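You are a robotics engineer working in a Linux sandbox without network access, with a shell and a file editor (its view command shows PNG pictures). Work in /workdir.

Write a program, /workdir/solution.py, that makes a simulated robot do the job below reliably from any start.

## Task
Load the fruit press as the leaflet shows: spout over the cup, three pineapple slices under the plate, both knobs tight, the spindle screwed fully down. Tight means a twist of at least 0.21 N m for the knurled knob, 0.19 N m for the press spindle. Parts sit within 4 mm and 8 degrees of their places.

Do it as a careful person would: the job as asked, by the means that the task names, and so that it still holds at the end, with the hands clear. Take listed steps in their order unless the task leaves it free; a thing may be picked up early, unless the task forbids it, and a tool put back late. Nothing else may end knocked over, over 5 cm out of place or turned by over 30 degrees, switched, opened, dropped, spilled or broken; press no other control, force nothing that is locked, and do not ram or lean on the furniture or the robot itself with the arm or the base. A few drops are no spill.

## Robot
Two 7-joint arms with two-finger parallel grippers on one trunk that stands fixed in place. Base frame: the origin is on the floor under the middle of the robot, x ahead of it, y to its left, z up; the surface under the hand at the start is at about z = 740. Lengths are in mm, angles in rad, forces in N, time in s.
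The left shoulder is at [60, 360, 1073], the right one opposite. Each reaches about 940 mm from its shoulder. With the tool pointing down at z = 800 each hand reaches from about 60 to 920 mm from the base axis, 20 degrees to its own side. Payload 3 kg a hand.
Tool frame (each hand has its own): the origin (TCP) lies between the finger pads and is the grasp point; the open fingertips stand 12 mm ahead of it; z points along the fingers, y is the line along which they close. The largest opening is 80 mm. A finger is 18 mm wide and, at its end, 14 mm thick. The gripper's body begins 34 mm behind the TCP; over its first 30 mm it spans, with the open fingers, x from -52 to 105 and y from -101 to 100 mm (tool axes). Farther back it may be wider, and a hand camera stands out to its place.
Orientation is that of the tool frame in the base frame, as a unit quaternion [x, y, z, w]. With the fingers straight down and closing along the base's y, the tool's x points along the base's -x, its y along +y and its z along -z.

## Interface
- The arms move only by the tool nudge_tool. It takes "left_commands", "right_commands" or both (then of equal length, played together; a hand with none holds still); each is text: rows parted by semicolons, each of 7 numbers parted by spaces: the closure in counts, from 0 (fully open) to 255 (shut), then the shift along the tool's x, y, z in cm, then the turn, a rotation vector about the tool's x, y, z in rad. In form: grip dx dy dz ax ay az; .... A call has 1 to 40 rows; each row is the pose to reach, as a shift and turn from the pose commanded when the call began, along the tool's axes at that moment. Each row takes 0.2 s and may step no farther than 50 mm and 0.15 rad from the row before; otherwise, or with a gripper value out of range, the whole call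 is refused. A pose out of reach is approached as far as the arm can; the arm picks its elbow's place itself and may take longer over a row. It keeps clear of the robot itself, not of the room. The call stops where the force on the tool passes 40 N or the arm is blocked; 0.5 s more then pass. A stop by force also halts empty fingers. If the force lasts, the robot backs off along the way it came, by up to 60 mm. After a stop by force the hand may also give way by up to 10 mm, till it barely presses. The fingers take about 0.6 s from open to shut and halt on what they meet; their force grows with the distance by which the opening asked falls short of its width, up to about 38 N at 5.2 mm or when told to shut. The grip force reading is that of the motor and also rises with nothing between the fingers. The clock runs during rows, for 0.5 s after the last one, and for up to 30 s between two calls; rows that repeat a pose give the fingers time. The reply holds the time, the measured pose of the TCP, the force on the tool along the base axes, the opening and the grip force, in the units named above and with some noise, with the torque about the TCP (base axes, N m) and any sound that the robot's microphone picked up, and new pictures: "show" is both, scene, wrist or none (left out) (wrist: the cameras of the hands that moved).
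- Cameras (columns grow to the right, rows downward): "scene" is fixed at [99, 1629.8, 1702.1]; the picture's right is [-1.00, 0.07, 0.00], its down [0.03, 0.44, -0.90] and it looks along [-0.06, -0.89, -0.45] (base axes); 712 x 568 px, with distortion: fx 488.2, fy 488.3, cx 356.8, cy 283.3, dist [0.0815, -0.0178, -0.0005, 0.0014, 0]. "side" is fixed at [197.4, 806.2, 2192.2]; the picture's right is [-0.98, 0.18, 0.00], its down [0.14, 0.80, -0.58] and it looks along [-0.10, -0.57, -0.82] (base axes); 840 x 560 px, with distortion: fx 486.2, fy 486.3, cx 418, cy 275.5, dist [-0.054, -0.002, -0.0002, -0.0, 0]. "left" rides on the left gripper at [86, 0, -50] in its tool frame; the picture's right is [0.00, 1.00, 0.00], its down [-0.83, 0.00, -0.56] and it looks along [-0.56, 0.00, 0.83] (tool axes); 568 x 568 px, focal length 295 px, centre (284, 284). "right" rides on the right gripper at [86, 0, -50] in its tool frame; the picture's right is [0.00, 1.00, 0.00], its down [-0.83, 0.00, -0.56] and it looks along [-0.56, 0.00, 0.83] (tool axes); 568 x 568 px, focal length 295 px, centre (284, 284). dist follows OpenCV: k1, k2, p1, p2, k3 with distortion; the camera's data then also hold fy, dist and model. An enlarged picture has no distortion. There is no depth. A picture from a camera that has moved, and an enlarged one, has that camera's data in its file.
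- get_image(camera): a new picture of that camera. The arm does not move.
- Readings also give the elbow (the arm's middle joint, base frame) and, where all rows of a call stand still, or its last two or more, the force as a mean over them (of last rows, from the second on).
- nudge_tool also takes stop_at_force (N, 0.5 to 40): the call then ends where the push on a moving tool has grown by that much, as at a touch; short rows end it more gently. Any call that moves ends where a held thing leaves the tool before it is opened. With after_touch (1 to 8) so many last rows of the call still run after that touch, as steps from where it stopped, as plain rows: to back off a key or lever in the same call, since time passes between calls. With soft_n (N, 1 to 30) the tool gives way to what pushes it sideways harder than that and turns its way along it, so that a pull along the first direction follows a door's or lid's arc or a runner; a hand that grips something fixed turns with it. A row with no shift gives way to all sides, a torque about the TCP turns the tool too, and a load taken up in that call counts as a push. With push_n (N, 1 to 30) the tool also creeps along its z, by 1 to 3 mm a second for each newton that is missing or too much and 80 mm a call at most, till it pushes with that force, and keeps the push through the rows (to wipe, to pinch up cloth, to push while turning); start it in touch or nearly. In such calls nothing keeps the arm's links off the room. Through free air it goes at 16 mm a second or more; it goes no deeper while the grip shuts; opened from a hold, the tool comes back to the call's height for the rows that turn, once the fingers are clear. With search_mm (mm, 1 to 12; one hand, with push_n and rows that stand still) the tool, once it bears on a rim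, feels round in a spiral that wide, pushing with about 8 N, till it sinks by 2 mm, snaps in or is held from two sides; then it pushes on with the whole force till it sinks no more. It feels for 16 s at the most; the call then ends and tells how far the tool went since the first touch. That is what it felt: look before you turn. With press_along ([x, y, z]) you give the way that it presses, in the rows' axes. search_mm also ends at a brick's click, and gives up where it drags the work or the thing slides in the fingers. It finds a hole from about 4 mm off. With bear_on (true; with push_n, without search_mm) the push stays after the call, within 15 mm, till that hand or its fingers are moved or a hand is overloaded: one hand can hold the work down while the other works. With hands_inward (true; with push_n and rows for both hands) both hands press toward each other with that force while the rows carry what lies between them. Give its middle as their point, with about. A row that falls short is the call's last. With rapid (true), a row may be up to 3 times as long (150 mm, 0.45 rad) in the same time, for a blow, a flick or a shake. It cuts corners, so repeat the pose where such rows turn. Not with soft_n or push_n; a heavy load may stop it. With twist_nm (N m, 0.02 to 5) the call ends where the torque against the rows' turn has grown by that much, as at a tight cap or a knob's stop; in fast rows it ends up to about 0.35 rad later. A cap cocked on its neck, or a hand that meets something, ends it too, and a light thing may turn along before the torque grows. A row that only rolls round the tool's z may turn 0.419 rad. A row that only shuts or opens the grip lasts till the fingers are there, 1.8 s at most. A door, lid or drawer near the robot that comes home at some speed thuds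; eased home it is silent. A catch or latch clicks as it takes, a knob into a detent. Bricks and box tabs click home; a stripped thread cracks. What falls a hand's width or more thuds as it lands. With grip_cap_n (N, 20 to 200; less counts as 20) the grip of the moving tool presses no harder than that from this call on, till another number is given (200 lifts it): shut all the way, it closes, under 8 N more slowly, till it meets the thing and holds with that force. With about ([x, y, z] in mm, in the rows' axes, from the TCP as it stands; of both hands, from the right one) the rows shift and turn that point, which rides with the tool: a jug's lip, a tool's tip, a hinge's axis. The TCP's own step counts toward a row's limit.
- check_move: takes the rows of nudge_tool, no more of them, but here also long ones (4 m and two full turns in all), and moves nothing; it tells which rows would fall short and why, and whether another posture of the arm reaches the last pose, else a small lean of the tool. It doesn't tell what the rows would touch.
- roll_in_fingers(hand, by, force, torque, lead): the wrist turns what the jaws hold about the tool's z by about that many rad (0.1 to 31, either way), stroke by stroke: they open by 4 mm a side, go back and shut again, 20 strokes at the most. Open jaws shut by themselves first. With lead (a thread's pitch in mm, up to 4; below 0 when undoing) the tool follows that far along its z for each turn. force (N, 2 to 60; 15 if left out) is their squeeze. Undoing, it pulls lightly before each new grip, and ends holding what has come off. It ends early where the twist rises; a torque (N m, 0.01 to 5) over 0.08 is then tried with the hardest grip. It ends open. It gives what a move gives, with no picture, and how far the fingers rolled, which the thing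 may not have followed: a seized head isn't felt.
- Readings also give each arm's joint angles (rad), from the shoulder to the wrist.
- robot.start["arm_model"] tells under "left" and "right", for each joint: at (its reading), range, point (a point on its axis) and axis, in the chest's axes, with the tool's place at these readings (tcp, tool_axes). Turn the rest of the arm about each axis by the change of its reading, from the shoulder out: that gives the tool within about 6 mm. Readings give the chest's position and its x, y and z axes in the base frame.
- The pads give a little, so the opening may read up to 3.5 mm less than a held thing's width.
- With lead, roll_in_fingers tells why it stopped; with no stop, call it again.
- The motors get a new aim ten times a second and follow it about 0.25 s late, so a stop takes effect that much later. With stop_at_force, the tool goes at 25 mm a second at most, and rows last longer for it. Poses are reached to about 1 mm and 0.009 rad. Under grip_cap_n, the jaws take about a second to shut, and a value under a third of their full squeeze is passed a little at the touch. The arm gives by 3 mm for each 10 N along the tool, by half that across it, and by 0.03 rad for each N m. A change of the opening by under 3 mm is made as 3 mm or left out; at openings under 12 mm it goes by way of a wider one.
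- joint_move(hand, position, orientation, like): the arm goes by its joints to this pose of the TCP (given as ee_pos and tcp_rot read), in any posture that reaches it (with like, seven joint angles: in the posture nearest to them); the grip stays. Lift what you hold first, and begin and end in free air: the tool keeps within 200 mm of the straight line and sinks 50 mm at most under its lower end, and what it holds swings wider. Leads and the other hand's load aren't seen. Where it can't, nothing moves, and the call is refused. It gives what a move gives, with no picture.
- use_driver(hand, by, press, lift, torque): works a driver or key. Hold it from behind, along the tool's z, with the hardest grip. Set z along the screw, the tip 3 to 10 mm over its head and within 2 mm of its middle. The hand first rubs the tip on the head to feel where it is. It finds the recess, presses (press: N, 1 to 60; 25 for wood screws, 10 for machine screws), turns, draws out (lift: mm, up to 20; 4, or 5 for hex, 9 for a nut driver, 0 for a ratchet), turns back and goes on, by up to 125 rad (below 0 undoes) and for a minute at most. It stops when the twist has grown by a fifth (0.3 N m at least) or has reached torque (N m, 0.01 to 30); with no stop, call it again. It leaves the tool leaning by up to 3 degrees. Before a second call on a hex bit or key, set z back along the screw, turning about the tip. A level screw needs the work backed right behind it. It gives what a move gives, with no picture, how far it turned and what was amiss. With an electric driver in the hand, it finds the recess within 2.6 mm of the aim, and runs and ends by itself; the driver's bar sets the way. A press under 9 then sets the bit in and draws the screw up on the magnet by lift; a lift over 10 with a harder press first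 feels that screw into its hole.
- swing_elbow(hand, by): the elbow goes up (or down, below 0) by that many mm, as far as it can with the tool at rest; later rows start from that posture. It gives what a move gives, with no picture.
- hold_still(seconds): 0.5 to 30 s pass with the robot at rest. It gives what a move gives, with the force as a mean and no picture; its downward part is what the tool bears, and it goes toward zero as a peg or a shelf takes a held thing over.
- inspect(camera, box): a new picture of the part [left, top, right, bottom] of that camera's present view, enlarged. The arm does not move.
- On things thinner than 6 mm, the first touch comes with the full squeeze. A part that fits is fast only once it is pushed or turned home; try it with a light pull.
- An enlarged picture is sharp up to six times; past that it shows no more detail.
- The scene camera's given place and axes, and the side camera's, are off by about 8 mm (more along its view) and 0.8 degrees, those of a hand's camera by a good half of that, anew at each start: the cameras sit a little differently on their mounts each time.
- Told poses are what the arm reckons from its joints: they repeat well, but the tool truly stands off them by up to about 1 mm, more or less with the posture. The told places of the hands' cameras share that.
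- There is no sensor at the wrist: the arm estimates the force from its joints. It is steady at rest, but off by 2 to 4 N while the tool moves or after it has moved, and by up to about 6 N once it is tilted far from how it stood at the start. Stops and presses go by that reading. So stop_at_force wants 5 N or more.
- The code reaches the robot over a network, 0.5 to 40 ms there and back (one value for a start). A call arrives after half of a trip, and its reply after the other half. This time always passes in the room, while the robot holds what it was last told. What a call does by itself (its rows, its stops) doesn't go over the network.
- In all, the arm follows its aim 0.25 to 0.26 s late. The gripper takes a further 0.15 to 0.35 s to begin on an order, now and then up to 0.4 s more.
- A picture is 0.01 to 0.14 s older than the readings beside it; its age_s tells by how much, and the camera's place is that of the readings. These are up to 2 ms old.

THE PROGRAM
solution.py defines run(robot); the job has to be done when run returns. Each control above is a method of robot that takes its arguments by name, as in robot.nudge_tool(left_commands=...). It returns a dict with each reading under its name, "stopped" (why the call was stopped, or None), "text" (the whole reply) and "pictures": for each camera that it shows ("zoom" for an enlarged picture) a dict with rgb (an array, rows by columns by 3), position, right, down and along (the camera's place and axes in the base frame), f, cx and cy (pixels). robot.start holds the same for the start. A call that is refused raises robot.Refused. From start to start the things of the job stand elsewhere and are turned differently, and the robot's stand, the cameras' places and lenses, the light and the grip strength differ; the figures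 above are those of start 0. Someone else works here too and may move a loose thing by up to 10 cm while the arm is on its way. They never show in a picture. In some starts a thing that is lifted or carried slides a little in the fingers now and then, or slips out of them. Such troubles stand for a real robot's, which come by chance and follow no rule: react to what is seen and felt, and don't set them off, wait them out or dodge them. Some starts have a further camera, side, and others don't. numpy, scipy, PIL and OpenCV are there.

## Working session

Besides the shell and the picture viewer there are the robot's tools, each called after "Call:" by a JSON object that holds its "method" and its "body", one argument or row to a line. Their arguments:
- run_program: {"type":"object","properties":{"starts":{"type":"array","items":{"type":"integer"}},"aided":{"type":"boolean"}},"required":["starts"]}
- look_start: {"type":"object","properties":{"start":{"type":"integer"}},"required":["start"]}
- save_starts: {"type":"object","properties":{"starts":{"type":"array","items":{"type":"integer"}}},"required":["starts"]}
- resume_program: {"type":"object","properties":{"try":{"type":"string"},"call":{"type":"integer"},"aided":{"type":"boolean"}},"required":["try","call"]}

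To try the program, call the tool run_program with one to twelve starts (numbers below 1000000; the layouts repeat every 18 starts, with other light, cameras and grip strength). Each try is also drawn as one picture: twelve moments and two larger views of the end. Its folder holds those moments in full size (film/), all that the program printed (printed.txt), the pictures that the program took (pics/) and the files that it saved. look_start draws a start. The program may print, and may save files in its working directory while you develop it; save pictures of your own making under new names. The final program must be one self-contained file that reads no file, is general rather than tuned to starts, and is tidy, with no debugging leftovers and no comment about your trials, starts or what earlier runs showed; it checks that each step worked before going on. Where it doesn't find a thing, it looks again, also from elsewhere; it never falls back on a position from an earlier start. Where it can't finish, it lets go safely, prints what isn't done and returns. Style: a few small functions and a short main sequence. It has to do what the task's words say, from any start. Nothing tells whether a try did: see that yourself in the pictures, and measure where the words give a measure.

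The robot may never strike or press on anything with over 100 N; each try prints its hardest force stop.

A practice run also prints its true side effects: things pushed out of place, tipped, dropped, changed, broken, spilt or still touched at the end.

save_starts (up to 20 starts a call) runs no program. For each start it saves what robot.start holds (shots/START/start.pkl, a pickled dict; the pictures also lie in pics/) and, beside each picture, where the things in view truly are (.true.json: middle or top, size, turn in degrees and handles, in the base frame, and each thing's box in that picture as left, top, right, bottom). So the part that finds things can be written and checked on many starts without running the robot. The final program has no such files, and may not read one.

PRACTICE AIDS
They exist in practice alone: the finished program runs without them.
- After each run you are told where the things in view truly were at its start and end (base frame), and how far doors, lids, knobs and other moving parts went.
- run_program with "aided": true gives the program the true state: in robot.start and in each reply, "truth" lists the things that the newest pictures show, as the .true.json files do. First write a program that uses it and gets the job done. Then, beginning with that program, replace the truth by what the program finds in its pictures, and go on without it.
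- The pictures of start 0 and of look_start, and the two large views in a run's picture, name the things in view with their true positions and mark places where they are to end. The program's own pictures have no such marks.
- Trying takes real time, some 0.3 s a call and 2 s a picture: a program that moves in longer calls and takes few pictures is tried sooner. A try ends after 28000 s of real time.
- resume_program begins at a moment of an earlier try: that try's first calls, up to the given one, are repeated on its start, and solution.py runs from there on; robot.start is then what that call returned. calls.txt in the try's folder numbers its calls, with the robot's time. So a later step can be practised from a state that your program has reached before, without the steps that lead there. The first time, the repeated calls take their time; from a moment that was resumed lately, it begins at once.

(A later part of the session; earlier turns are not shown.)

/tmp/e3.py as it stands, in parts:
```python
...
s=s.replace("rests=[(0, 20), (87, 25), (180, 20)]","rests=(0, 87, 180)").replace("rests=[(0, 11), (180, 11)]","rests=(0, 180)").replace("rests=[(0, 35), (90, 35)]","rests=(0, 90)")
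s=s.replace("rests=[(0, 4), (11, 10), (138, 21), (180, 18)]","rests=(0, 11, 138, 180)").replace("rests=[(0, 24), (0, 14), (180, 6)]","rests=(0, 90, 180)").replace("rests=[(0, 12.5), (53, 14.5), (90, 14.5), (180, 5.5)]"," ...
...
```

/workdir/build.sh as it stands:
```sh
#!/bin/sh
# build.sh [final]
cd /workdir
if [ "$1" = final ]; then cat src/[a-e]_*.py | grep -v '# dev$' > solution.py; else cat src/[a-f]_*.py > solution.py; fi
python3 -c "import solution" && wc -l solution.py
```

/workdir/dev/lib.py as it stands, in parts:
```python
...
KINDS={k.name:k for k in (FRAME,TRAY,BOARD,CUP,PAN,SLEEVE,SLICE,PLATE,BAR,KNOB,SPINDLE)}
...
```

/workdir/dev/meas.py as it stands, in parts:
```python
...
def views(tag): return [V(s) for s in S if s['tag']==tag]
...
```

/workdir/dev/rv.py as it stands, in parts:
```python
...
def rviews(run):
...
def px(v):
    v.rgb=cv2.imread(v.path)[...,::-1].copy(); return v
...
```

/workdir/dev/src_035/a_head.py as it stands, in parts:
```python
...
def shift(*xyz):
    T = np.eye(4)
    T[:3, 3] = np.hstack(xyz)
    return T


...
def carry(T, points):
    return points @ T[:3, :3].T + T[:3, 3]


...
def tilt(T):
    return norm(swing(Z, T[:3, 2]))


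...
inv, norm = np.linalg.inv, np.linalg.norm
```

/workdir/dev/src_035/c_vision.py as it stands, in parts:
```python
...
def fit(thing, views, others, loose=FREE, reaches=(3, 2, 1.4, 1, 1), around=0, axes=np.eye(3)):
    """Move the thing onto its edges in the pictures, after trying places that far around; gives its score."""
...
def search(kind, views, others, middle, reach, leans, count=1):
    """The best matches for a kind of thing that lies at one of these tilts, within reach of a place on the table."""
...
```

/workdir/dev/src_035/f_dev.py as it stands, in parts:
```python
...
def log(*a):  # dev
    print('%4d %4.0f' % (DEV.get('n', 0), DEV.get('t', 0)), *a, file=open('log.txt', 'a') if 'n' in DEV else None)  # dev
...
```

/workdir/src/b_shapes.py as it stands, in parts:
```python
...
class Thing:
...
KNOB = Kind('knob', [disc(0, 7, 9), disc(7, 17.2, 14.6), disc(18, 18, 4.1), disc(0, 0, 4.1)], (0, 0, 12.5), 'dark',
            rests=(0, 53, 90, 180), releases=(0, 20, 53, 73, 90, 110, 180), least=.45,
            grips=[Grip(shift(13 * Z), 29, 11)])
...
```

```bash
cd /workdir; ./build.sh; cat src/c_vision.py | sed -n '/^class View/,/^def search/p' | head -190
```

```text
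1570 solution.py
class View:
    """A hand camera's picture."""

    def __init__(self, arm, picture):
        self.arm, self.rgb, self.f = arm, picture['rgb'], picture['f']
        self.centre = np.array([picture['cx'], picture['cy']]) - .5
        self.told = shift(carry(arm.pose, CAMERA))
        axes = np.c_[picture['right'], picture['down'], picture['along']]
        self.told[:3, :3] = Rotation.from_matrix(axes).as_matrix()
        self.tool, self.width, self.cache = arm.pose, arm.width, {}
        self.held = {arm.load: Thing(arm.load.kind, arm.load.pose)} if arm.load else {}

    @property
    def pose(self):
        return self.told @ self.arm.mount

    def pixels(self, points):
        q = carry(inv(self.pose), points)
        return q[..., :2] / np.maximum(q[..., 2:], 1) * self.f + self.centre

    def scale(self, point):
        """Pixels to the mm at that point."""
        return self.f / max(carry(inv(self.pose), point)[2], 1)

    def shows(self, points, things=()):
        if 'clear' not in self.cache:
            self.cache['clear'] = np.full(self.rgb.shape[:2], 255, np.uint8)
            for prism in hand(round(self.width)).solids:
                outline = cv2.convexHull(np.int32(self.pixels(carry(self.tool, prism.points))))
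                cv2.fillConvexPoly(self.cache['clear'], outline, 0)
        seen = sample(self.cache['clear'], self.pixels(points))[:, 0] > 252
        things, ways = [self.held.get(t, t) for t in things], self.pose[:3, 3] - points[seen]
        seen[seen] = entry(things, points[seen], unit(ways), -.4) > norm(ways, axis=1)
        return seen

    def edges(self, thing, others, most=2000):
        """Some of the thing's visible edge points, the edges' normals in the picture, and their lengths."""
        kind, eye = thing.kind, carry(inv(thing.pose), self.pose[:3, 3])
        rows = np.vstack([np.c_[kind.points, kind.tangents], *[p.sides(eye) for p in kind.solids]])
        rows = rows[::len(rows) // most + 1]
        points, tangents = carry(thing.pose, rows[:, :3]), rows[:, 3:] @ thing.pose[:3, :3].T
        seen = self.shows(points, [thing, *others])
        along = self.pixels(points[seen] + tangents[seen]) - self.pixels(points[seen])
        return points[seen], unit(along)[:, ::-1] * [1, -1], norm(along, axis=1)

    def field(self, blur, points):
        """Strength of the edges at these points by direction (as doubled angles), up to 1, at that blur in pixels."""
        grade = max(round(2 * np.log2(blur)), 0)
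        if grade not in self.cache:
            blur = 2 ** (grade / 2)
            image = cv2.GaussianBlur(np.sqrt(np.float32(self.rgb) + 10), (0, 0), .8 * blur)
            gx, gy = (cv2.Sobel(image, -1, *d, ksize=1) * blur for d in ((1, 0), (0, 1)))
            xx, yy, xy = (gx * gx).sum(2), (gy * gy).sum(2), (gx * gy).sum(2)
            floor = .03 + 2 * np.median((xx + yy)[::4, ::4])
            self.cache[grade] = np.int16(1e4 * np.dstack([xx - yy, 2 * xy]) / (xx + yy + floor)[..., None])
        return sample(self.cache[grade], self.pixels(points)) / np.float32(1e4)

    def mask(self, colour):
        flat = self.rgb[::4, ::4].reshape(-1, 3) + 1.
        grey = np.median(flat[np.ptp(flat, axis=1) <= .25 * flat.max(1)], 0)
        image = cv2.GaussianBlur(np.float32(self.rgb) / np.float32(grey), (0, 0), 1)
        hue, depth, light = cv2.split(cv2.cvtColor(image, cv2.COLOR_RGB2HSV))
        if colour == 'dark':
            return np.float32((light < .7) & (depth < .4))
        middle, spread, least = HUES[colour]
        return np.float32((abs((hue - middle + 180) % 360 - 180) < spread) & (depth > least))


def sample(image, pixels):
    flat = np.float32(pixels).reshape(-1, 1, 2)
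    parts = [cv2.remap(image, flat[i:i + 30000], None, cv2.INTER_LINEAR) for i in range(0, len(flat), 30000)]
    return np.vstack(parts).reshape(*pixels.shape[:-1], -1)


def support(thing, views, others, offsets=np.zeros((1, 3)), blur=.6, most=2000):
    """The length of the thing's edges that the pictures bear out, for each offset of it, and the length in view."""
    borne, length = np.zeros(len(offsets)), thing.kind.size * min(most / len(thing.kind.points), 1)
    for view in views:
        points, normals, lengths = view.edges(thing, others, most)
        if len(points):
            scale, (nx, ny) = view.scale(thing.key), normals.T
            found = view.field(blur * scale, points + offsets[:, None])
            borne += (found[..., 0] * (nx * nx - ny * ny) + found[..., 1] * 2 * nx * ny) @ lengths / scale
            length += lengths.sum() / scale
    return borne, length


def scores(*arguments):
    return np.divide(*support(*arguments))


def evidence(thing, views, others, table, blur=.6, power=1):
    """The score beyond chance, times a power of the length in view. It counts against a pose that it reaches
    into the table or another thing, and a little that the thing doesn't rest at that tilt by itself."""
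    (borne,), length = support(thing, views, others, blur=blur)
    points = thing.points[::3]
    sunk = np.mean((points[:, 2] < table - 6) | (entry(others, points, Z, -4) <= 0))
    odd = np.clip(abs(np.subtract(thing.kind.rests, tilt(thing.pose))).min() - 3, 0, 6)
    return (borne / length - .7 * thing.kind.least - 1.5 * sunk - .025 * odd) * length ** power


def edge_rows(view, thing, others, reach):
    """For each edge point: how it moves with the thing, how far off the picture has it, and how clearly."""
    points, normals, _ = view.edges(thing, others)
    if not len(points):
        return np.zeros((0, 8))
    scale = view.scale(thing.key)
    reach, blur = max(reach * scale, 1.5), max(reach * scale / 4, .7)
    steps = np.linspace(-reach, reach, 17)
    spots = view.pixels(points)[:, None] + steps[:, None] * normals[:, None]
    image = cv2.GaussianBlur(np.float32(view.rgb) ** .75, (0, 0), blur)
    half = blur * .7 * normals[:, None]
    slope = norm(sample(image, spots + half) - sample(image, spots - half), axis=2)
    left, mid, right = slope[:, :-2], slope[:, 1:-1], slope[:, 2:]
    merit = ((mid >= left) & (mid > right)) * mid / (mid + 4) * np.exp(-(steps[1:-1] / reach) ** 2)
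    best = np.arange(len(points)), merit.argmax(1)
    between = ((left - right) / np.minimum(left + right - 2 * mid, -1e-6))[best].clip(-1, 1) * reach / 16
    moves = np.stack([((view.pixels(points + d) - view.pixels(points)) * normals).sum(1) for d in np.eye(3)], 1)
    turns = np.radians(np.cross(points - thing.key, moves))
    weight = merit[best] / max(1, .4 * scale) ** 2
    off = steps[1:-1][best[1]] + between
    return np.c_[moves, turns, off, weight / (1 + (2.5 * off / reach) ** 2)]


def fit(thing, views, others, loose=FREE, reaches=(3, 2, 1.4, 1, 1), around=0, axes=np.eye(3)):
    """Move the thing onto its edges in the pictures, after trying places that far around; gives its score."""
    others = [t for t in others if t is not thing]
    if around:
        offsets = grid(np.zeros(3), around, max(around / 10, 1))
        values = scores(thing, views, others, offsets, max(around / 14, .7), 300) - .07 * norm(offsets, axis=1) / around
        thing.pose = shift(offsets[values.argmax()]) @ thing.pose
    axes = np.kron(np.eye(2), axes)
    moved, stiff = np.zeros(6), axes * 4 / np.square(loose) @ axes.T
    for reach in reaches:
        rows = np.vstack([np.zeros(8)] + [edge_rows(view, thing, others, reach) for view in views])
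        J, off, weight = rows[:, :6], rows[:, 6], rows[:, 7]
        step = np.linalg.solve(J.T * weight @ J + stiff, J.T * weight @ off - stiff @ moved)
        thing.pose = shift(thing.key + step[:3]) @ turn(step[3:], 1) @ shift(-thing.key) @ thing.pose
        moved += step
    thing.score = scores(thing, views, others)[0]
    return thing.score


def grid(middle, reach, step):
    xs, ys = (np.arange(-(r // step), r // step + 1) * step for r in np.broadcast_to(reach, 2))
    return middle + np.stack(np.meshgrid(xs, ys, [0.]), -1).reshape(-1, 3)


def nearest(views, point, count=4):
    return sorted((v for v in views if v.shows(point[None])[0]), key=lambda v: -v.scale(point))[:count]


def coloured(views, points, kind):
    """Whether the pictures show the kind's colour round these points."""
    votes, seen = np.zeros((2, len(points)))
    for view in views:
        if kind not in view.cache:
            size = int(min(kind.size / 2, 25) * view.f / max(view.pose[2, 3] - points[:, 2].min(), 50)) + 1
            view.cache[kind] = cv2.blur(view.mask(kind.colour), (size, size))
        shown = view.shows(points)
        votes += shown * sample(view.cache[kind], view.pixels(points))[:, 0]
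        seen += shown
    return votes > np.maximum(.3 * seen, min(len(views) / 3, 1))


def attitudes(kind, leans):
    """Poses, with the key point at the origin, that cover all the ways in which a thing may lie at these tilts."""
    for lean, spin in itertools.product(leans, (0, 90) if kind is BAR else [0]):
        spread = 1.2 * kind.period if kind.period and kind is not PAN else 360 * np.sin(np.radians(lean))
        for heading in np.linspace(0, kind.period or 360, max(round(spread / (20 if kind is KNOB else 12)), 1), False):
            if lean % 180 or not spin:
                yield turn(Z, heading) @ turn(Y, lean) @ turn(Z, spin) @ shift(-kind.key)


def guesses(kind, views, others, middle, reach, step, leans):
    """The best poses, with their scores, on each patch of a grid of spots; the thing rests on what is under it."""
    pad = int(2 * kind.size / step) + 1
    spots = grid(middle, np.add(reach, pad * step), step)
    shape = -1, (spots[:, 1] == spots[0, 1]).sum()
    ground = np.float32(1001 - entry(others, spots + 1000 * Z, -Z, -1)).clip(0).reshape(shape)
    spots = spots.reshape(*shape, 3)[pad:-pad, pad:-pad].reshape(-1, 3)
    rows, columns = np.subtract(ground.shape, 2 * pad)
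    on_part = np.isfinite(entry([t for t in others if t.kind.grips and leans is not ANYHOW], spots, Z))
    highest = np.where(np.isfinite(entry([t for t in others if t.kind is FRAME], spots, Z)), 200, 22 - 99 * on_part)
    patches = np.unique(spots[:, :2] // (40 * step), axis=0, return_inverse=True)[1]
    for pose in attitudes(kind, leans):
        points = carry(pose, kind.points)
        cells = np.int32(np.round(points[:, :2] / step)) + pad
        heights = functools.reduce(np.maximum, (ground[j:j + rows, i:i + columns] - np.float32(z)
                                                for (i, j), z in zip(cells, points[:, 2]))).ravel()
```

Call:
{"method": "run_program", "body": {
  "starts": [154],
  "aided": true
}}

```text
start 154: the program ran to its end; ended at 1529 s after 653 calls; force stops 0; side effects: none; picture: runs/051_start154/film.png
truly, at the start (base frame, mm): fruit press frame middle [667.0, -108.0, 829.0], turned -83.0 degrees; juice cup middle [677.0, 331.0, 760.0], turned -55.0 degrees; spouted juice pan middle [700.0, 105.0, 755.0], turned -90.0 degrees; perforated sleeve middle [738.0, 213.0, 779.0], turned -90.0 degrees; pineapple slice middle [584.0, 168.0, 752.0], turned 5.0 degrees; pineapple slice middle [478.0, 154.0, 748.0], turned -93.0 degrees; pineapple slice middle [591.0, 77.0, 752.0], turned 10.0 degrees; press plate middle [502.0, -347.0, 751.0], turned -4.0 degrees; press crossbar middle [650.0, -355.0, 770.0], turned -90.0 degrees; knurled knob middle [754.0, -260.0, 759.0], turned -163.0 degrees; knurled knob middle [578.0, -350.0, 759.0], turned 107.0 degrees; press spindle middle [809.0, -347.0, 757.0], turned 2.0 degrees; press parts board middle [650.0, -355.0, 765.0], turned -90.0 degrees; red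 press tray middle [663.0, 163.0, 745.0], turned -90.0 degrees; fruit press leaflet middle [922.0, -159.0, 873.0], turned -88.0 degrees
truly, at the end (base frame, mm): fruit press frame middle [667.0, -108.0, 829.0], turned -83.0 degrees; juice cup middle [604.0, -115.0, 772.0], turned -28.0 degrees; spouted juice pan middle [683.0, -106.0, 807.0], turned -84.0 degrees; perforated sleeve middle [699.0, -104.0, 835.0], turned -97.0 degrees; pineapple slice middle [696.0, -105.0, 829.0], turned 30.0 degrees; pineapple slice middle [697.0, -104.0, 846.0], turned -124.0 degrees; pineapple slice middle [697.0, -104.0, 812.0], turned -2.0 degrees; press plate middle [698.0, -104.0, 866.0], turned 17.0 degrees; press crossbar middle [698.0, -105.0, 902.0], turned -83.0 degrees; knurled knob middle [689.0, -37.0, 915.0], turned -97.0 degrees; knurled knob middle [705.0, -173.0, 915.0], turned -31.0 degrees; press spindle middle [698.0, -105.0, 924.0], turned -11.0 degrees; press parts board middle [650.0, -355.0, 765.0], turned -90.0 degrees
```

```bash
cd /workdir; awk '/INSTALL knob/{n++} n>=1' runs/051_start154/log.txt | grep -v "roll\|reach" | head -48 | cut -c1-210; cat dev/rb.py; cat dev/st1.py | head -40
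```

```text
 397  588 INSTALL knob
 403  598   track knob 0.79 [ 753.8 -259.5  762. ] t0.7 [err [-0.2  0.5 -0.5] t0] moved [-0.   0.4 -1. ] scores [0.79, 0.79]
 403  598   seat knob [ 227.9   39.1 -164.4] 0.0
 405  598   plan right cost 1.4 room 8 w 29 pick [ 753.8 -259.5  764.9   -4.    -9.2    0.   -23.3] put [689.5 -37.4 929.2   9.2  -4.    0.   66.4] 11
 409  608   sight knob 0.80 [ 753.7 -259.6  763. ] t0.0 [err [-0.3  0.4  0.5] t0] moved [-0.1 -0.1  1.1]
 413  620   grip 29.5
 421  630   hold same 0.57 best 0.66 moved [-1.1  0.1  0.9 -0.1 -3.3 -0. ] bias [0.3 0.  2. ] w 29.5 knob 0.79 [661.1 -24.6 962.5] t0.3 [err [0.  0.4 0. ] t0]
 421  630   track frame 0.60 [ 697.1 -104.   795.3] t0.2 [err [ 0.5  0.8 -1.5] t0] moved [-0.2  0.9 -1.5] scores [0.6]
 424  636    stop right stopped in row 17 (right hand): the force on the tool changed by as much as was asked; the commanded pose now lies on the row's line, as far along as the tool got [689.4 -37.4 928.7] of 
 424  636   put short 1.3 off [ 0.2 -0.3]
 433  647   track frame 0.64 [ 697.5 -104.9  796. ] t0.3 [err [ 0.9 -0.5 -0.8] t0] moved [ 0.4 -0.9  0.7] scores [0.64]
 433  647   track knob 0.78 [689.1 -37.6 925.8] t0.0 [err [ 0.1 -0.6  0.3] t0] moved [-0.3 -0.5  0.5] scores [0.7, 0.78]
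 433  647   seat knob [-0.4 -0.4  0. ] 0.0
 433  647 TIGHTEN knob
 438  652   sight knob 0.75 [689.3 -37.2 925.4] t0.0 [err [ 0.3 -0.2 -0.1] t0] moved [ 0.1  0.4 -0.4]
 442  660   grip 28.6
 455  858   track frame 0.63 [ 697.4 -104.7  796.3] t0.0 [err [ 0.9 -0.1 -0.5] t0] moved [-0.1  0.1  0.3] scores [0.63]
 455  858   track knob 0.76 [689.1 -37.4 918.8] t0.0 [err [ 0.1 -0.4  0.3] t0] moved [-0.2 -0.3 -0.4] scores [0.67, 0.76]
 455  858   seat knob [ 0.1 -0.6 -0. ] 0.0
 461  865   track knob 0.81 [ 577.8 -349.4  762.3] t2.3 [err [-0.3  0.6 -0.2] t0] moved [-0.2  0.2  0. ] scores [0.8, 0.81]
 461  865 INSTALL knob
 467  873   track knob 0.81 [ 578.1 -350.   762.7] t2.0 [err [ 0.2 -0.1  0.2] t0] moved [ 0.3 -0.6  0.4] scores [0.81, 0.8]
 467  873   seat knob [ 162.1 -146.4 -163. ] 0.0
 469  873   plan right cost 0.0 room 8 w 29 pick [ 578.1 -350.   763.9    0.    -0.     0.    47. ] put [ 705.1 -172.3  926.9    0.     0.     0.    66.5] 2
 473  880   sight knob 0.81 [ 577.9 -349.4  762. ] t0.0 [err [-0.1  0.6 -0.5] t0] moved [-0.1  0.6 -0.7]
 477  889   grip 28.4
 485  897   hold same 0.47 best 0.61 moved [-4.4  0.   2.3  0.1 -0.3 -0. ] bias [ 4.7 -2.8  0.3] w 28.4 knob 0.81 [ 734.5 -185.9  960. ] t0.2 [err [-0.5  0.1 -0.5] t0]
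 485  897   track frame 0.68 [ 697.2 -104.1  796. ] t0.1 [err [ 0.6  0.5 -0.7] t0] moved [-0.3  0.6 -0.3] scores [0.68]
 488  903    stop right stopped in row 17 (right hand): the force on the tool changed by as much as was asked; the commanded pose now lies on the row's line, as far along as the tool got [ 703.4 -175.9  931.7] 
 489  904   put short 2.1 off [0.4 0.1]
 498  914   track frame 0.64 [ 697.4 -103.7  795.1] t0.4 [err [ 1.   1.  -1.5] t0] moved [ 0.2  0.4 -0.9] scores [0.64]
 498  914   track knob 0.19 [ 706.1 -170.6  924.9] t0.0 [err [  17.1 -133.6    6.4] t0] moved [0.9 0.9 0.4] scores [0.1, 0.19]
 498  914   guess knob 0.76 [ 681.7 -214.   755.5] t55.8 [err [0.4 0.8 0.5] t57]
 504  929   track knob 0.71 [ 682.  -214.2  755.5] t57.7 [err [0.7 0.8 0.7] t57] moved [ 0.3 -0.2  0.1] scores [0.71, 0.7]
 504  929   seat knob [  40.5  -28.7 -169.4] 57.7
 506  929   plan right cost 7.0 room 5 w 29 pick [ 682.  -214.6  762.9   38.6   -2.1    0.   -72.6] put [ 702.1 -175.3  929.2   18.4   -7.9    0.    66.6] 2
 510  942   sight knob 0.60 [ 681.9 -214.7  755.2] t57.7 [err [0.6 0.2 0.3] t57] moved [-0.  -0.5 -0.4]
 515  955   grip 29.3
 523  966   hold same 0.68 best 0.70 moved [-0.4 -0.   0.1  0.2 -2.  -0. ] bias [ 0.6 -0.1  2.2] w 29.3 knob 0.71 [ 735.6 -183.9  959.5] t0.3 [err [-0.4  0.1 -0. ] t2]
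 523  966   track frame 0.64 [ 697.2 -103.9  795.6] t0.2 [err [ 0.7  0.6 -1.2] t0] moved [-0.2 -0.1  0.5] scores [0.64]
 526  973    stop right stopped in row 17 (right hand): the force on the tool changed by as much as was asked; the commanded pose now lies on the row's line, as far along as the tool got [ 702.6 -177.8  930.4] 
 526  973   put short 1.4 off [-0.2 -0.6]
 535  982   track frame 0.67 [ 697.2 -103.8  795. ] t0.3 [err [ 0.7  0.9 -1.6] t0] moved [-0.   0.1 -0.6] scores [0.67]
 535  982   track knob 0.79 [ 704.6 -172.   924.7] t0.0 [err [-0.4  0.  -0.8] t0] moved [-0.5 -0.2  0.5] scores [0.71, 0.79]
 535  982   seat knob [ 0.9 -1.   0. ] 0.0
 535  982 TIGHTEN knob
 540  986   sight knob 0.73 [ 704.9 -172.   925.1] t0.0 [err [-0.1  0.  -0.4] t0] moved [ 0.4 -0.   0.3]
 544  994   grip 28.6
from rv import *
class R:
    class Refused(Exception): pass
    def __init__(s,st): s.start=pickle.load(open(f'/workdir/shots/{st%18}/start.pkl','rb'))
def rebuild(run,n):
    V=rviews(run); st=int(run.split('start')[1]); b=Bench(R(st)); p=f'/workdir/runs/{run}/cal.pkl'
    if not os.path.exists(p):
        S=[px(v) for v in V if not v.d['things']]; A={s:fake(s) for s in('left','right')}
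        for v in S: v.arm=A[v.d['side']]
        pts=calibrate(S); pickle.dump((pts,bare_spots(S,np.array([560,-50,740.]))),open(p,'wb'))
    pts,b.spots=pickle.load(open(p,'rb')); v=[v for v in V if v.n<=n][-1]
    b.things=leaflet(pts,740)+v.things; b.table=v.d['table']; b.reaches=lambda *a:True
    return b,V
def why(b,arm,T,width):
    out=[]
    for kind,pose,margin in [(hand(round(width)),T,b.room/5),(BODY,T,b.room/2),(WRIST,shift(arm.wrist(T)),b.room)]:
        own=carry(pose,kind.points); best=(b.table+margin-own[:,2].min(),'table')
        for t in b.things:
            g=min(t.entry(own+1000*Z,-Z,margin).min(),Thing(kind,pose).entry(carry(t.pose,t.kind.points)-1000*Z,Z,margin).min())
            best=max(best,(1000-g,t.kind.name))
        if best[0]>0: out.append('%s/%s %.1f'%(kind.name[:4],best[1][:6],best[0]))
    return out
import glob,re,sys,numpy as np
np.set_printoptions(precision=1,suppress=True,linewidth=200)
def vec(s): return np.array(s.split(),float)
rows=[]
for f in sorted(glob.glob('/workdir/runs/0[2-9]*/log.txt'))+sorted(glob.glob('/workdir/runs/019*/log.txt')):
    L=open(f).read().split('\n'); run=f.split('/')[3]; cur={}
    for i,l in enumerate(L):
        if ' plan ' in l and 'pick' in l: cur=dict(put=vec(re.search(r'put \[(.*?)\]',l)[1]),pick=vec(re.search(r'pick \[(.*?)\]',l)[1]),side=l.split()[3])
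        m=re.search(r'\[err \[(.*?)\] t(\d+)\]',l)
        if ' hold ' in l and m: cur.update(kind=re.search(r'w [\d.]+ (\w+)',l)[1],herr=vec(m[1]),bias=vec(re.search(r'bias \[(.*?)\]',l)[1]),stops=0,search=0); cur.pop('gerr',0)
        if (' guide ' in l or 'track frame' in l) and m and 'herr' in cur and 'gerr' not in cur: cur['gerr']=vec(m[1])
        if ' stop ' in l and 'herr' in cur: cur['stops']+=1
        if ' search ' in l and 'herr' in cur: cur['search']=1
        if 'put short' in l and 'gerr' in cur:
            cur['short']=float(l.split()[4]); cur['run']=run; cur['n']=int(l.split()[0])
            nxt=[x for x in L[i+1:i+14] if ' seat '+cur['kind'] in x]
            cur['seat']=vec(re.search(r'\[(.*?)\]',nxt[0])[1]) if nxt else np.full(3,99.)
            h=np.radians(cur['put'][6]); R=np.array([[-np.cos(h),-np.sin(h)],[-np.sin(h),np.cos(h)]])
            cur['rel']=R@(cur['gerr']-cur['herr'])[:2]; cur['h']=R@cur['herr'][:2]; cur['g']=R@cur['gerr'][:2]
            rows.append(dict(cur))
if __name__=='__main__':
  for k in 'cup pan sleeve slice plate crossbar knob spindle'.split():
    R=[r for r in rows if r['kind']==k]; rel=np.array([r['rel'] for r in R])
    print(k,len(R),'rel mean',rel.mean(0),'sd',rel.std(0),'hold',np.mean([r['h'] for r in R],0),np.std([r['h'] for r in R],0),'guide',np.mean([r['g'] for r in R],0),np.std([r['g'] for r in R],0),'stops',sum(r['stops']>0 for r in R),'search',sum(r['search'] for r in R))
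  for r in rows:
    if r['search'] or (r['kind']=='knob' and np.linalg.norm(r['rel'])>1.9): print(r['run'],r['n'],r['kind'],'rel',r['rel'],'h',r['h'],'g',r['g'],'bias',r['bias'],'stops',r['stops'],'search',r['search'],'short',r['short'],'seat',r['seat'])
  S=[r for r in rows if r['kind']=='slice']
  print('slice landing offsets',np.percentile([np.linalg.norm(r['seat'][:2]) for r in S],[25,50,75,90,97]),'rel',np.percentile([np.linalg.norm(r['rel']) for r in S],[25,50,75,90,97]))
  print([ (r['run'],r['rel']) for r in S if r['run']=='026_start106'])
```

```bash
cd /workdir; cat > dev/st2.py <<'EOF'
import glob,re,numpy as np,collections
np.set_printoptions(precision=1,suppress=True,linewidth=200)
vec=lambda s:np.array(s.split(),float)
R=collections.defaultdict(list)
for f in sorted(glob.glob('/workdir/runs/0[2-9]*/log.txt')):
    first=False
    for l in open(f):
        if ' grip ' in l: first=True
        m=re.search(r'hold same ([-\d.]+) best ([-\d.]+) moved \[(.*?)\] bias \[(.*?)\] w [\d.]+ (\w+) .*?t([\d.]+)(?: \[err \[(.*?)\] t(\d+))?',l)
        if m and first:
            R[m[5]].append((f.split('/')[3],l.split()[0],float(m[1]),float(m[2]),vec(m[3]),vec(m[4]),vec(m[7]) if m[7] else None,float(m[6]),m[8])); first=False
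for k,rows in R.items():
    b=np.array([r[5] for r in rows]); n=np.hypot(b[:,0],b[:,1])
    print(k,len(rows),'bias mean',b.mean(0),'sd',b.std(0),'pct',np.percentile(n,[50,75,90,95,99]),'updates',sum(r[3]>r[2]+.06 for r in rows))
    if k in('knob','spindle','crossbar'):
        for r,x in zip(rows,n):
            if (r[3]>r[2]+.06 and np.hypot(r[4][0],r[4][2])>1.5) or x>2.5: print('   ',r[0][:3],r[0][9:],r[1],r[2],r[3],'mv',r[4][[0,2,4]],'bias',r[5],'err',r[6],r[7],r[8])
EOF
python3 dev/st2.py
```

```text
cup 83 bias mean [-1.3  0.3 -0.8] sd [1.1 0.7 1.1] pct [2.  2.4 2.6 2.9 3.1] updates 23
pan 74 bias mean [-1.5  0.7 -0.1] sd [1.4 0.7 0.3] pct [1.7 2.5 3.5 4.2 5.1] updates 24
sleeve 69 bias mean [-1.8  1.  -0.3] sd [0.9 0.5 0.6] pct [2.3 2.8 3.2 3.3 3.5] updates 4
slice 207 bias mean [-2.6  2.1 -1.8] sd [0.6 0.5 0.7] pct [3.4 3.9 4.2 4.4 4.9] updates 80
plate 65 bias mean [-0.3  0.6  0.5] sd [0.3 0.3 0.5] pct [0.6 0.9 1.  1.2 1.3] updates 10
crossbar 88 bias mean [ 0.1 -0.2  0.1] sd [0.5 0.4 0.3] pct [0.5 0.7 0.9 1.1 1.8] updates 9
    020 13 365 0.42 0.68 mv [-0.2  2.6 -0.2] bias [ 0.5 -0.6  0.4] err [0.2 0.2 2.2] 0.2 0
    023 53 398 0.41 0.68 mv [0.1 2.3 0.2] bias [ 0.5 -0.3  0. ] err [ 0.2 -0.5  2.9] 0.1 0
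    023 56 402 0.43 0.65 mv [0.  2.5 0.2] bias [ 0.6 -0.6  0.2] err [ 0.2 -0.1  2.4] 0.3 0
    025 63 919 0.37 0.67 mv [3.6 4.2 4.1] bias [ 0.   0.3 -0.6] err [ 1.7 -6.4  5. ] 55.3 58
    026 104 423 -0.02 0.06 mv [0.  2.4 1.3] bias [-2.5  0.9 -1.4] err [ -8.4 -18.3  16.3] 105.2 133
    026 105 600 0.19 0.7 mv [-0.1  4.1 -0.1] bias [ 0.3 -0.3  0.3] err [-0.9  1.2  3.4] 0.0 0
    029 109 398 0.3 0.67 mv [0.2 1.7 0.3] bias [ 0.4 -0.5  0.1] err [0.3 1.  1.8] 0.3 0
knob 130 bias mean [ 0.1 -0.2 -1. ] sd [1.2 0.8 1.7] pct [0.6 1.1 1.9 3.3 5.5] updates 21
    020 29 516 0.16 0.63 mv [ 0.1  3.7 -0.7] bias [-0.2 -0.5 -1. ] err [-0.4 -0.5  2.4] 0.1 0
    020 9 458 -0.01 0.49 mv [-1.1  7.9  0.1] bias [-0.1 -0.2 -1.1] err [-0.   0.2  6.2] 0.3 0
    021 47 545 0.68 0.69 mv [ 0.6 -0.3  0. ] bias [ 1.7 -1.9  1.1] err [-0.5  0.3 -0.4] 0.2 0
    022 42 467 0.63 0.65 mv [-1.6  0.6 -0.4] bias [ 2.3 -1.1 -2.2] err [-0.6  0.7 -0.7] 0.2 3
    022 45 523 0.1 0.55 mv [-3.   4.4 -1.2] bias [-0.2 -0.2  4.4] err [ 0.2 -1.2  4.1] 0.1 3
    022 48 509 0.22 0.5 mv [ 8.  -4.4  9.9] bias [ 0.2 -0.2 -1. ] err [-0.4  0.1  3.8] 0.3 16
    025 62 1044 0.57 0.57 mv [-1.5  0.8  0. ] bias [-3.4 -0.3 -1. ] err [-1.2 -3.1 -0.5] 179.3 179
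    025 62 1134 0.54 0.61 mv [-3.8  1.9 -0.3] bias [ 3.2 -2.  -0. ] err [-0.7  0.6 -1.2] 0.2 0
    026 101 406 0.72 0.73 mv [ 0.4 -0.3  0. ] bias [ 1.8 -2.1  0.7] err [-1.2 -0.1 -1.2] 0.1 1
    029 109 451 0.04 0.6 mv [-0.1  7.8  0.1] bias [-0.6  0.  -1.2] err [-0.3  0.8  7.6] 0.1 1
    029 113 489 0.04 0.59 mv [ 6.  -3.5 -7. ] bias [ 3.2 -2.4 -3.7] err [ 0.8 -1.8  3.2] 0.1 1
    029 114 399 0.69 0.68 mv [-0.2  0.1  0. ] bias [ 2.1 -1.8  0.6] err [-0.4 -0.2  0.3] 0.3 0
    033 116 511 0.48 0.62 mv [-4.7  2.1 -0.6] bias [ 4.7 -2.8  0.3] err [-0.3 -0.3 -0.1] 0.1 1
    033 116 667 0.62 0.7 mv [-1.5  1.7  4.1] bias [ 0.8 -0.4 -2.3] err [ 0.2 -0.3  0.1] 20.3 22
    033 122 519 0.58 0.59 mv [ 2.7 -1.4  2.2] bias [-3.2  1.7 -2.6] err [ 0.  -0.1 -0.6] 0.2 0
    033 123 485 0.44 0.58 mv [-5.   2.5 -0.2] bias [ 4.8 -2.9  0.4] err [ 0.6  0.3 -1.1] 0.2 0
    033 123 619 0.68 0.7 mv [-4.8  3.7  1.3] bias [ 2.5 -1.9  0.6] err [ 0.1 -0.5 -0.6] 19.9 21
    051 154 485 0.47 0.61 mv [-4.4  2.3 -0.3] bias [ 4.7 -2.8  0.3] err [-0.5  0.1 -0.5] 0.2 0
spindle 96 bias mean [-0.4  0.1 -1.4] sd [1.5 1.2 2.6] pct [1.6 2.3 3.2 3.7 4.3] updates 28
    020 13 536 0.23 0.27 mv [-0.8  0.8  1.9] bias [-1.5  2.4  4. ] err [-1.   3.4  3.1] 0.2 8
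    020 13 592 0.43 0.55 mv [-1.2  1.1  0.8] bias [-0.7  1.2 -0.1] err [-0.2  1.6  1.3] 0.3 1
    020 24 497 0.34 0.45 mv [0.1 2.8 1.3] bias [ 0.3  0.7 -0.4] err [-1.  -2.5  0.3] 0.3 5
    020 29 571 0.35 0.39 mv [-1.5  1.8  4.5] bias [-2.   2.5  4.3] err [1.6 2.9 2.3] 0.1 9
    020 9 513 0.36 0.39 mv [-0.5  0.8 -0.4] bias [-1.8  2.   1.6] err [-0.5 -0.6  1.2] 0.2 2
    021 16 667 0.26 0.43 mv [-7.6  3.6 -0.2] bias [-1.1  0.4 -0.3] err [ 3.1  8.5 -3.7] 179.7 158
    021 16 898 0.52 0.52 mv [-1.   0.4 -0.2] bias [-2.9  2.1  0.3] err [0.7 0.9 0.5] 79.0 79
    021 16 923 0.34 0.48 mv [ 0.3 -1.6 -4.1] bias [-0.1  0.1 -0.9] err [-1.1 -0.1  1.8] 71.9 65
    021 16 950 0.54 0.58 mv [ 0.7 -0.7 -0.3] bias [ 2.8 -2.8 -2.5] err [0.8 0.3 1.5] 0.1 0
    021 20 591 0.59 0.58 mv [-0.   0.1  0. ] bias [ 2.1 -2.  -1.9] err [0.1 1.5 2. ] 0.2 1
    021 35 602 0.37 0.55 mv [ 2.6 -3.  -1.6] bias [ 0.3  0.2 -0.7] err [0.4 0.8 1.7] 0.2 0
    021 47 668 0.42 0.58 mv [-6.7  4.6  1.4] bias [-2.8  1.  -5.9] err [ 4.4 -1.1 -5.5] 71.9 80
    021 47 696 0.11 0.55 mv [ 1.5  4.6 -1.4] bias [ 1.5 -0.9 -0.7] err [-1.4 -2.6  8.2] 0.1 1
    022 41 578 0.54 0.61 mv [-3.4  4.3  3.5] bias [-2.   0.2 -6.3] err [ 0.4 -0.3 -0.7] 72.2 74
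    022 41 606 0.28 0.43 mv [ 0.4 -0.1 -0.7] bias [-2.2  3.1  1. ] err [1.2 0.8 2.1] 0.1 2
    022 45 583 0.28 0.38 mv [-0.3  2.6 -2.5] bias [-0.7  0.5 -1. ] err [0.4 2.2 3.3] 71.8 69
    022 45 609 0.44 0.54 mv [ 2.2 -2.1 -1.6] bias [ 1.4 -0.8 -1.8] err [0.1 0.3 1.6] 0.1 0
    022 51 563 0.48 0.59 mv [-3.2  3.6  6.5] bias [-2.4  0.6 -8.1] err [ 0.3 -0.6  0.2] 72.3 73
    023 48 574 0.41 0.53 mv [ 2.7 -2.5 -3.2] bias [-0.8  1.  -0.1] err [0.4 0.7 1.6] 0.2 1
    023 52 625 0.38 0.58 mv [ 2.9 -3.2 -1.7] bias [ 1.  -0.3 -0.8] err [0.1 1.3 1.5] 0.2 1
    023 54 577 0.66 0.67 mv [-0.6  0.5  1.2] bias [-3.   1.6 -3.8] err [-0.6 -0.1 -0.6] 72.1 73
    023 55 611 0.65 0.66 mv [0.2 0.1 1. ] bias [-4.5  1.5 -6. ] err [ 0.1  0.5 -3. ] 72.0 74
    026 100 524 0.32 0.55 mv [1.6 1.  1.6] bias [-1.4  0.3  2. ] err [1.9 0.2 1. ] 71.8 72
    026 101 530 0.58 0.6 mv [-7.   6.1  4. ] bias [-2.5  1.7 -1.5] err [-0.3 -0.2 -1. ] 72.1 73
    026 105 800 0.33 0.5 mv [ 1.4 -1.5 -1.8] bias [-0.4  1.5 -1.3] err [0.5 1.9 1.6] 0.1 1
    029 108 641 0.64 0.67 mv [-1.3  0.8  1.4] bias [-3.5  1.2 -4.6] err [ 0.4 -0.2 -0.4] 71.9 73
    029 108 670 0.55 0.56 mv [0.  0.2 0.2] bias [ 1.9 -1.8 -3.1] err [-0.1 -1.4  2.5] 0.0 1
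    029 109 601 0.66 0.66 mv [-0.1  0.3  0.9] bias [-4.2  1.  -4.9] err [ 0.1  0.5 -2.3] 71.7 73
    029 113 640 0.57 0.59 mv [-0.6  0.2  0.1] bias [-3.9  1.1 -6.4] err [ 0.  -1.1 -0.1] 72.1 73
    029 115 595 0.22 0.56 mv [ 2.2 -1.3 -3.8] bias [-0.7  2.2  0.9] err [-0.2  1.3  3. ] 0.1 1
    033 118 662 0.53 0.54 mv [ 0.  -0.1 -0. ] bias [ 2.4 -2.2 -2. ] err [0.2 2.6 1. ] 0.1 0
    033 119 627 0.52 0.55 mv [-3.7  3.3 -0.5] bias [-2.6  0.9 -1.6] err [ 1.4 -0.8 -1.4] 72.1 73
    033 119 655 0.25 0.41 mv [ 2.4 -2.5 -0.9] bias [-0.3  0.7 -0.2] err [0.  3.  1.6] 0.3 3
    033 123 738 0.44 0.54 mv [ 2.8 -3.1 -4.6] bias [-0.9  2.1  1.2] err [-1.1 -0.4  2.5] 0.2 1
    051 154 615 0.55 0.54 mv [ 0.5 -0.4 -0.3] bias [ 2.1 -2.4 -2. ] err [ 0.3 -0.   2.6] 0.2 1
```

```bash
cd /workdir; cat dev/rv.py; cat > dev/t36.py <<'EOF'
from rb import *
import glob
from multiprocessing import Pool
def one(run):
    out=[]
    try: V=rviews(run)
    except Exception as e: return out
    for p,v,nx in zip(V,V[1:],zip(V[2:],V[3:])):
        i=v.d['load']
        if i is None or p.d['load'] is not None or v.things is None: continue
        name,P=v.d['things'][i]
        if name!=sys.argv[1]: continue
        try: w=px(v)
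        except Exception: continue
        K=KINDS[name]; R=v.d['pose'][:3,:3]; row=[]
        for loose,reaches in (((4,.5,4,1,8,.5),(4,3,2,1.4,1,1)),((4,.5,4,1,8,.5),(1.4,1,1,1)),((1,.5,1,1,3,.5),(2,1.4,1,1)),((.2,)*6,(1,1))):
            t=Thing(K,P); fit(t,[w],[],loose,reaches,axes=R)
            row.append((t.score,*((t.key-Thing(K,P).key)@R)[[0,2]]))
        out.append((run,v.n,row))
    return out
if __name__=='__main__':
    runs=[d.split('/')[-2] for d in sorted(glob.glob('/workdir/runs/0[2-9]*/views.pkl'))]
    rows=sum(Pool(4).map(one,runs),[])
    A=np.array([r[2] for r in rows]); print(len(A))
    for j in range(4): print(j,'score %.2f'%A[:,j,0].mean(),np.percentile(np.hypot(A[:,j,1],A[:,j,2]),[50,75,90,95,99,100]))
    for r,a in zip(rows,A):
        if np.hypot(*a[0,1:])>2.2: print(r[0],r[1],' | '.join('%.2f %5.1f %5.1f'%tuple(x) for x in a))
EOF
cd dev; OMP_NUM_THREADS=1 timeout 550 python3 t36.py knob
```

```text
from lib import *
def rviews(run):
    out=[]; f=open(f'/workdir/runs/{run}/views.pkl','rb')
    while True:
        try: d=pickle.load(f)
        except EOFError: break
        v=View.__new__(View); v.arm=fake(d['side']); v.arm.mount=d['mount']; v.f,v.centre,v.told,v.tool,v.width,v.cache=d['f'],d['centre'],d['told'],d['pose'],d['width'],{}
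        v.held={}; v.n=d['n']; v.d=d; v.path=f"/workdir/runs/{run}/pics/{d['n']:03d}_{d['side']}.png"
        v.things=[Thing(KINDS[n],p) for n,p in d['things'] if n in KINDS]
        v.load=None
        if d['load'] is not None: n,p=d['things'][d['load']]; v.load=[t for t in v.things if t.pose is p][0]
        out.append(v)
    ps=sorted((p for p in glob.glob(f'/workdir/runs/{run}/pics/*.png') if '/000_' not in p),key=lambda p:int(os.path.basename(p).split('_')[0]))
    ps=ps[len(ps)-len(out):] if len(ps)>len(out) else ps
    for v,p in zip(out,ps): v.path=p; assert v.d['side'] in p
    return out
def px(v):
    v.rgb=cv2.imread(v.path)[...,::-1].copy(); return v
def grid_im(ims,cols,path='/workdir/pics/o.png'):
    while len(ims)%cols: ims.append(ims[0]*0)
    cv2.imwrite(path,np.vstack([np.hstack(ims[i:i+cols]) for i in range(0,len(ims),cols)])[...,::-1])
if __name__=='__main__':
    V={v.n:v for v in rviews(sys.argv[1])}; ims=[]
    for n in sys.argv[2:]:
        v=px(V[max(k for k in V if k<=int(n))]); im=overlay(v,v.things,dot=8); cv2.putText(im,str(v.n),(5,20),0,.7,(255,255,0),2); ims.append(im)
    grid_im(ims,min(len(ims),3))
142
0 score 0.58 [0.7 1.2 2.5 3.7 5.5 5.6]
1 score 0.56 [0.5 0.8 1.1 1.4 2.6 3.7]
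2 score 0.56 [0.2 0.4 0.5 0.6 0.8 0.9]
3 score 0.51 [0.1 0.1 0.2 0.2 0.2 0.2]
020_start24 425 0.50   2.2  -0.4 | 0.47   1.7  -0.6 | 0.46   0.7   0.3 | 0.28   0.0   0.1
021_start47 540 0.68   1.7  -1.8 | 0.64  -0.8   0.2 | 0.61  -0.2  -0.2 | 0.60  -0.0  -0.1
022_start42 462 0.53   3.3  -1.5 | 0.48   0.5  -0.4 | 0.45   0.1  -0.3 | 0.37  -0.0  -0.1
023_start56 545 0.60   2.2  -1.5 | 0.61   0.3  -0.6 | 0.59  -0.1  -0.4 | 0.58  -0.1  -0.1
025_start62 1040 0.61  -3.2  -0.3 | 0.26  -2.3   1.4 | 0.21  -0.2   0.1 | 0.21  -0.0   0.0
025_start62 1128 0.62   3.9  -2.4 | 0.62  -0.6  -0.1 | 0.61  -0.2  -0.3 | 0.60  -0.1  -0.1
025_start63 1693 0.11   4.0  -2.2 | 0.05   0.8  -0.6 | 0.07   0.0  -0.3 | 0.05  -0.0  -0.0
026_start101 400 0.68   1.9  -2.1 | 0.69  -0.8   0.1 | 0.67  -0.3  -0.2 | 0.59  -0.0  -0.0
029_start113 485 0.60   3.3  -2.5 | 0.47   2.2  -1.1 | 0.45   0.5   0.1 | 0.39   0.0   0.0
029_start114 393 0.68   2.0  -1.7 | 0.66  -0.2   0.2 | 0.68   0.0   0.0 | 0.68   0.0   0.0
033_start116 505 0.60   4.8  -2.8 | 0.53   0.1  -0.5 | 0.53  -0.1  -0.4 | 0.50  -0.1  -0.1
033_start122 513 0.56  -3.3   1.7 | 0.54  -0.1  -0.1 | 0.54  -0.1  -0.1 | 0.51  -0.0  -0.1
033_start123 479 0.59   4.8  -2.9 | 0.57  -0.2  -0.3 | 0.56  -0.2  -0.3 | 0.54  -0.1  -0.1
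033_start123 615 0.58   2.9  -2.1 | 0.63   0.8  -0.8 | 0.61   0.1  -0.5 | 0.59  -0.0  -0.0
051_start154 478 0.66   4.7  -2.7 | 0.61  -0.3  -0.0 | 0.61  -0.0  -0.2 | 0.51  -0.0  -0.1
051_start154 516 0.51   3.2  -2.0 | 0.50   0.9  -0.6 | 0.49   0.1  -0.1 | 0.48   0.0  -0.0
```

```bash
cd /workdir; cat > dev/t37.py <<'EOF'
from rb import *
import glob
from multiprocessing import Pool
K=KNOB
def inf(view,pose,drops,across):
    found=[Thing(K,shift(0,0,-d)@pose) for d in drops]
    for t in found: fit(t,[view],[],(across,.5,4,1,8,.5),(4,3,2,1.4,1,1),axes=view.tool[:3,:3])
    return max(found,key=lambda t:t.score)
def one(run):
    out=[]
    try: V=rviews(run)
    except Exception as e: return out
    for p,v,a,b in zip(V,V[1:],V[2:],V[3:]):
        i=v.d['load']
        if i is None or p.d['load'] is not None or v.d['things'][i][0]!='knob' or a.d['load'] is None: continue
        c=b if b.d['load'] is not None and b.n-a.n<=3 else a
        tr=[t for t in c.d['truth'] if 'knob' in t['name'] and norm(c.tool[:3,3]-t['centre'])<25]
        if not tr: continue
        try: px(v);px(c)
        except Exception: continue
        P=v.d['things'][i][1]; hold=inv(P)@v.tool; row=[]
        for across in (4,1,.6,.3):
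            seeming=inv(v.tool)@inf(v,P,(0,),across).pose
            same=Thing(K,c.tool@seeming); best=inf(c,same.pose,(0,4,8,12,16),across); fit(same,[c],[],(.2,)*6,(1,1))
            pose=c.tool@inv(hold)
            if best.score>same.score+.06: pose=best.pose@inv(seeming)@inv(hold)
            e=carry(pose,K.middle)-tr[0]['centre']
            row.append((norm(e[:2]),e[2],same.score,best.score))
        out.append((run,c.n,row,tr[0]['tilt'],tilt(c.tool@inv(hold))))
    return out
if __name__=='__main__':
    runs=[d.split('/')[-2] for d in sorted(glob.glob('/workdir/runs/0[2-9]*/views.pkl'))]
    rows=sum(Pool(4).map(one,runs),[])
    A=np.array([r[2] for r in rows]); print(len(A))
    for j in range(4): print(j,'xy',np.percentile(A[:,j,0],[50,75,90,95,99,100]),'z',np.percentile(abs(A[:,j,1]),[50,75,90,95,99,100]))
    for r,a in zip(rows,A):
        if np.hypot(a[:,0],a[:,1]).max()>2.3: print(r[0],r[1],r[3],'%.0f'%r[4],' | '.join('%4.1f %4.1f %.2f %.2f'%tuple(x) for x in a))
EOF
cd dev; OMP_NUM_THREADS=1 timeout 550 python3 t37.py
```

```text
130
0 xy [0.7 1.1 1.6 3.1 7.5 8.7] z [0.4 0.9 1.4 2.1 3.7 8.1]
1 xy [0.6 1.1 1.3 1.5 2.5 3.3] z [0.4 0.8 1.2 1.4 1.6 7. ]
2 xy [0.7 1.  1.3 1.5 2.6 3.3] z [0.4 0.8 1.2 1.4 1.6 4.3]
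3 xy [0.7 1.  1.3 1.5 2.7 3.3] z [0.4 0.8 1.2 1.4 1.6 7. ]
020_start9 458 0 0  2.1 -2.1 -0.02 0.50 |  0.5 -1.1 -0.02 0.49 |  0.5 -1.0 -0.02 0.49 |  0.5 -1.0 -0.01 0.49
022_start48 509 16 0  8.7  8.1 0.21 0.49 |  0.6 -7.0 0.21 0.31 |  0.7 -4.3 0.21 0.31 |  0.6 -7.0 0.21 0.34
025_start62 1044 179 179  3.3 -0.5 0.57 0.57 |  3.3 -0.5 0.53 0.51 |  3.3 -0.5 0.52 0.54 |  3.3 -0.5 0.52 0.53
025_start62 1134 0 0  5.1 -3.4 0.52 0.62 |  1.3 -1.2 0.66 0.63 |  1.3 -1.2 0.66 0.62 |  1.3 -1.2 0.66 0.61
029_start113 489 1 0  8.3  3.8 0.03 0.57 |  1.4 -0.5 0.02 0.54 |  2.1 -0.5 0.01 0.54 |  2.3 -0.5 0.01 0.54
033_start116 511 1 0  4.5 -2.2 0.48 0.62 |  0.6 -0.1 0.64 0.62 |  0.6 -0.1 0.64 0.62 |  0.6 -0.1 0.64 0.62
033_start116 667 22 20  0.5 -2.3 0.61 0.70 |  1.0 -0.9 0.60 0.71 |  1.4 -1.0 0.60 0.69 |  1.4 -0.9 0.60 0.69
033_start118 429 0 0  2.8 -0.9 0.62 0.59 |  2.8 -0.9 0.56 0.62 |  2.8 -0.9 0.56 0.63 |  2.9 -1.0 0.55 0.64
033_start123 485 0 0  5.4 -3.4 0.44 0.58 |  0.8 -1.1 0.63 0.58 |  0.8 -1.1 0.63 0.59 |  0.8 -1.1 0.63 0.59
051_start154 485 0 0  4.3 -2.7 0.46 0.61 |  0.1 -0.5 0.63 0.62 |  0.1 -0.5 0.63 0.62 |  0.1 -0.5 0.63 0.62
```

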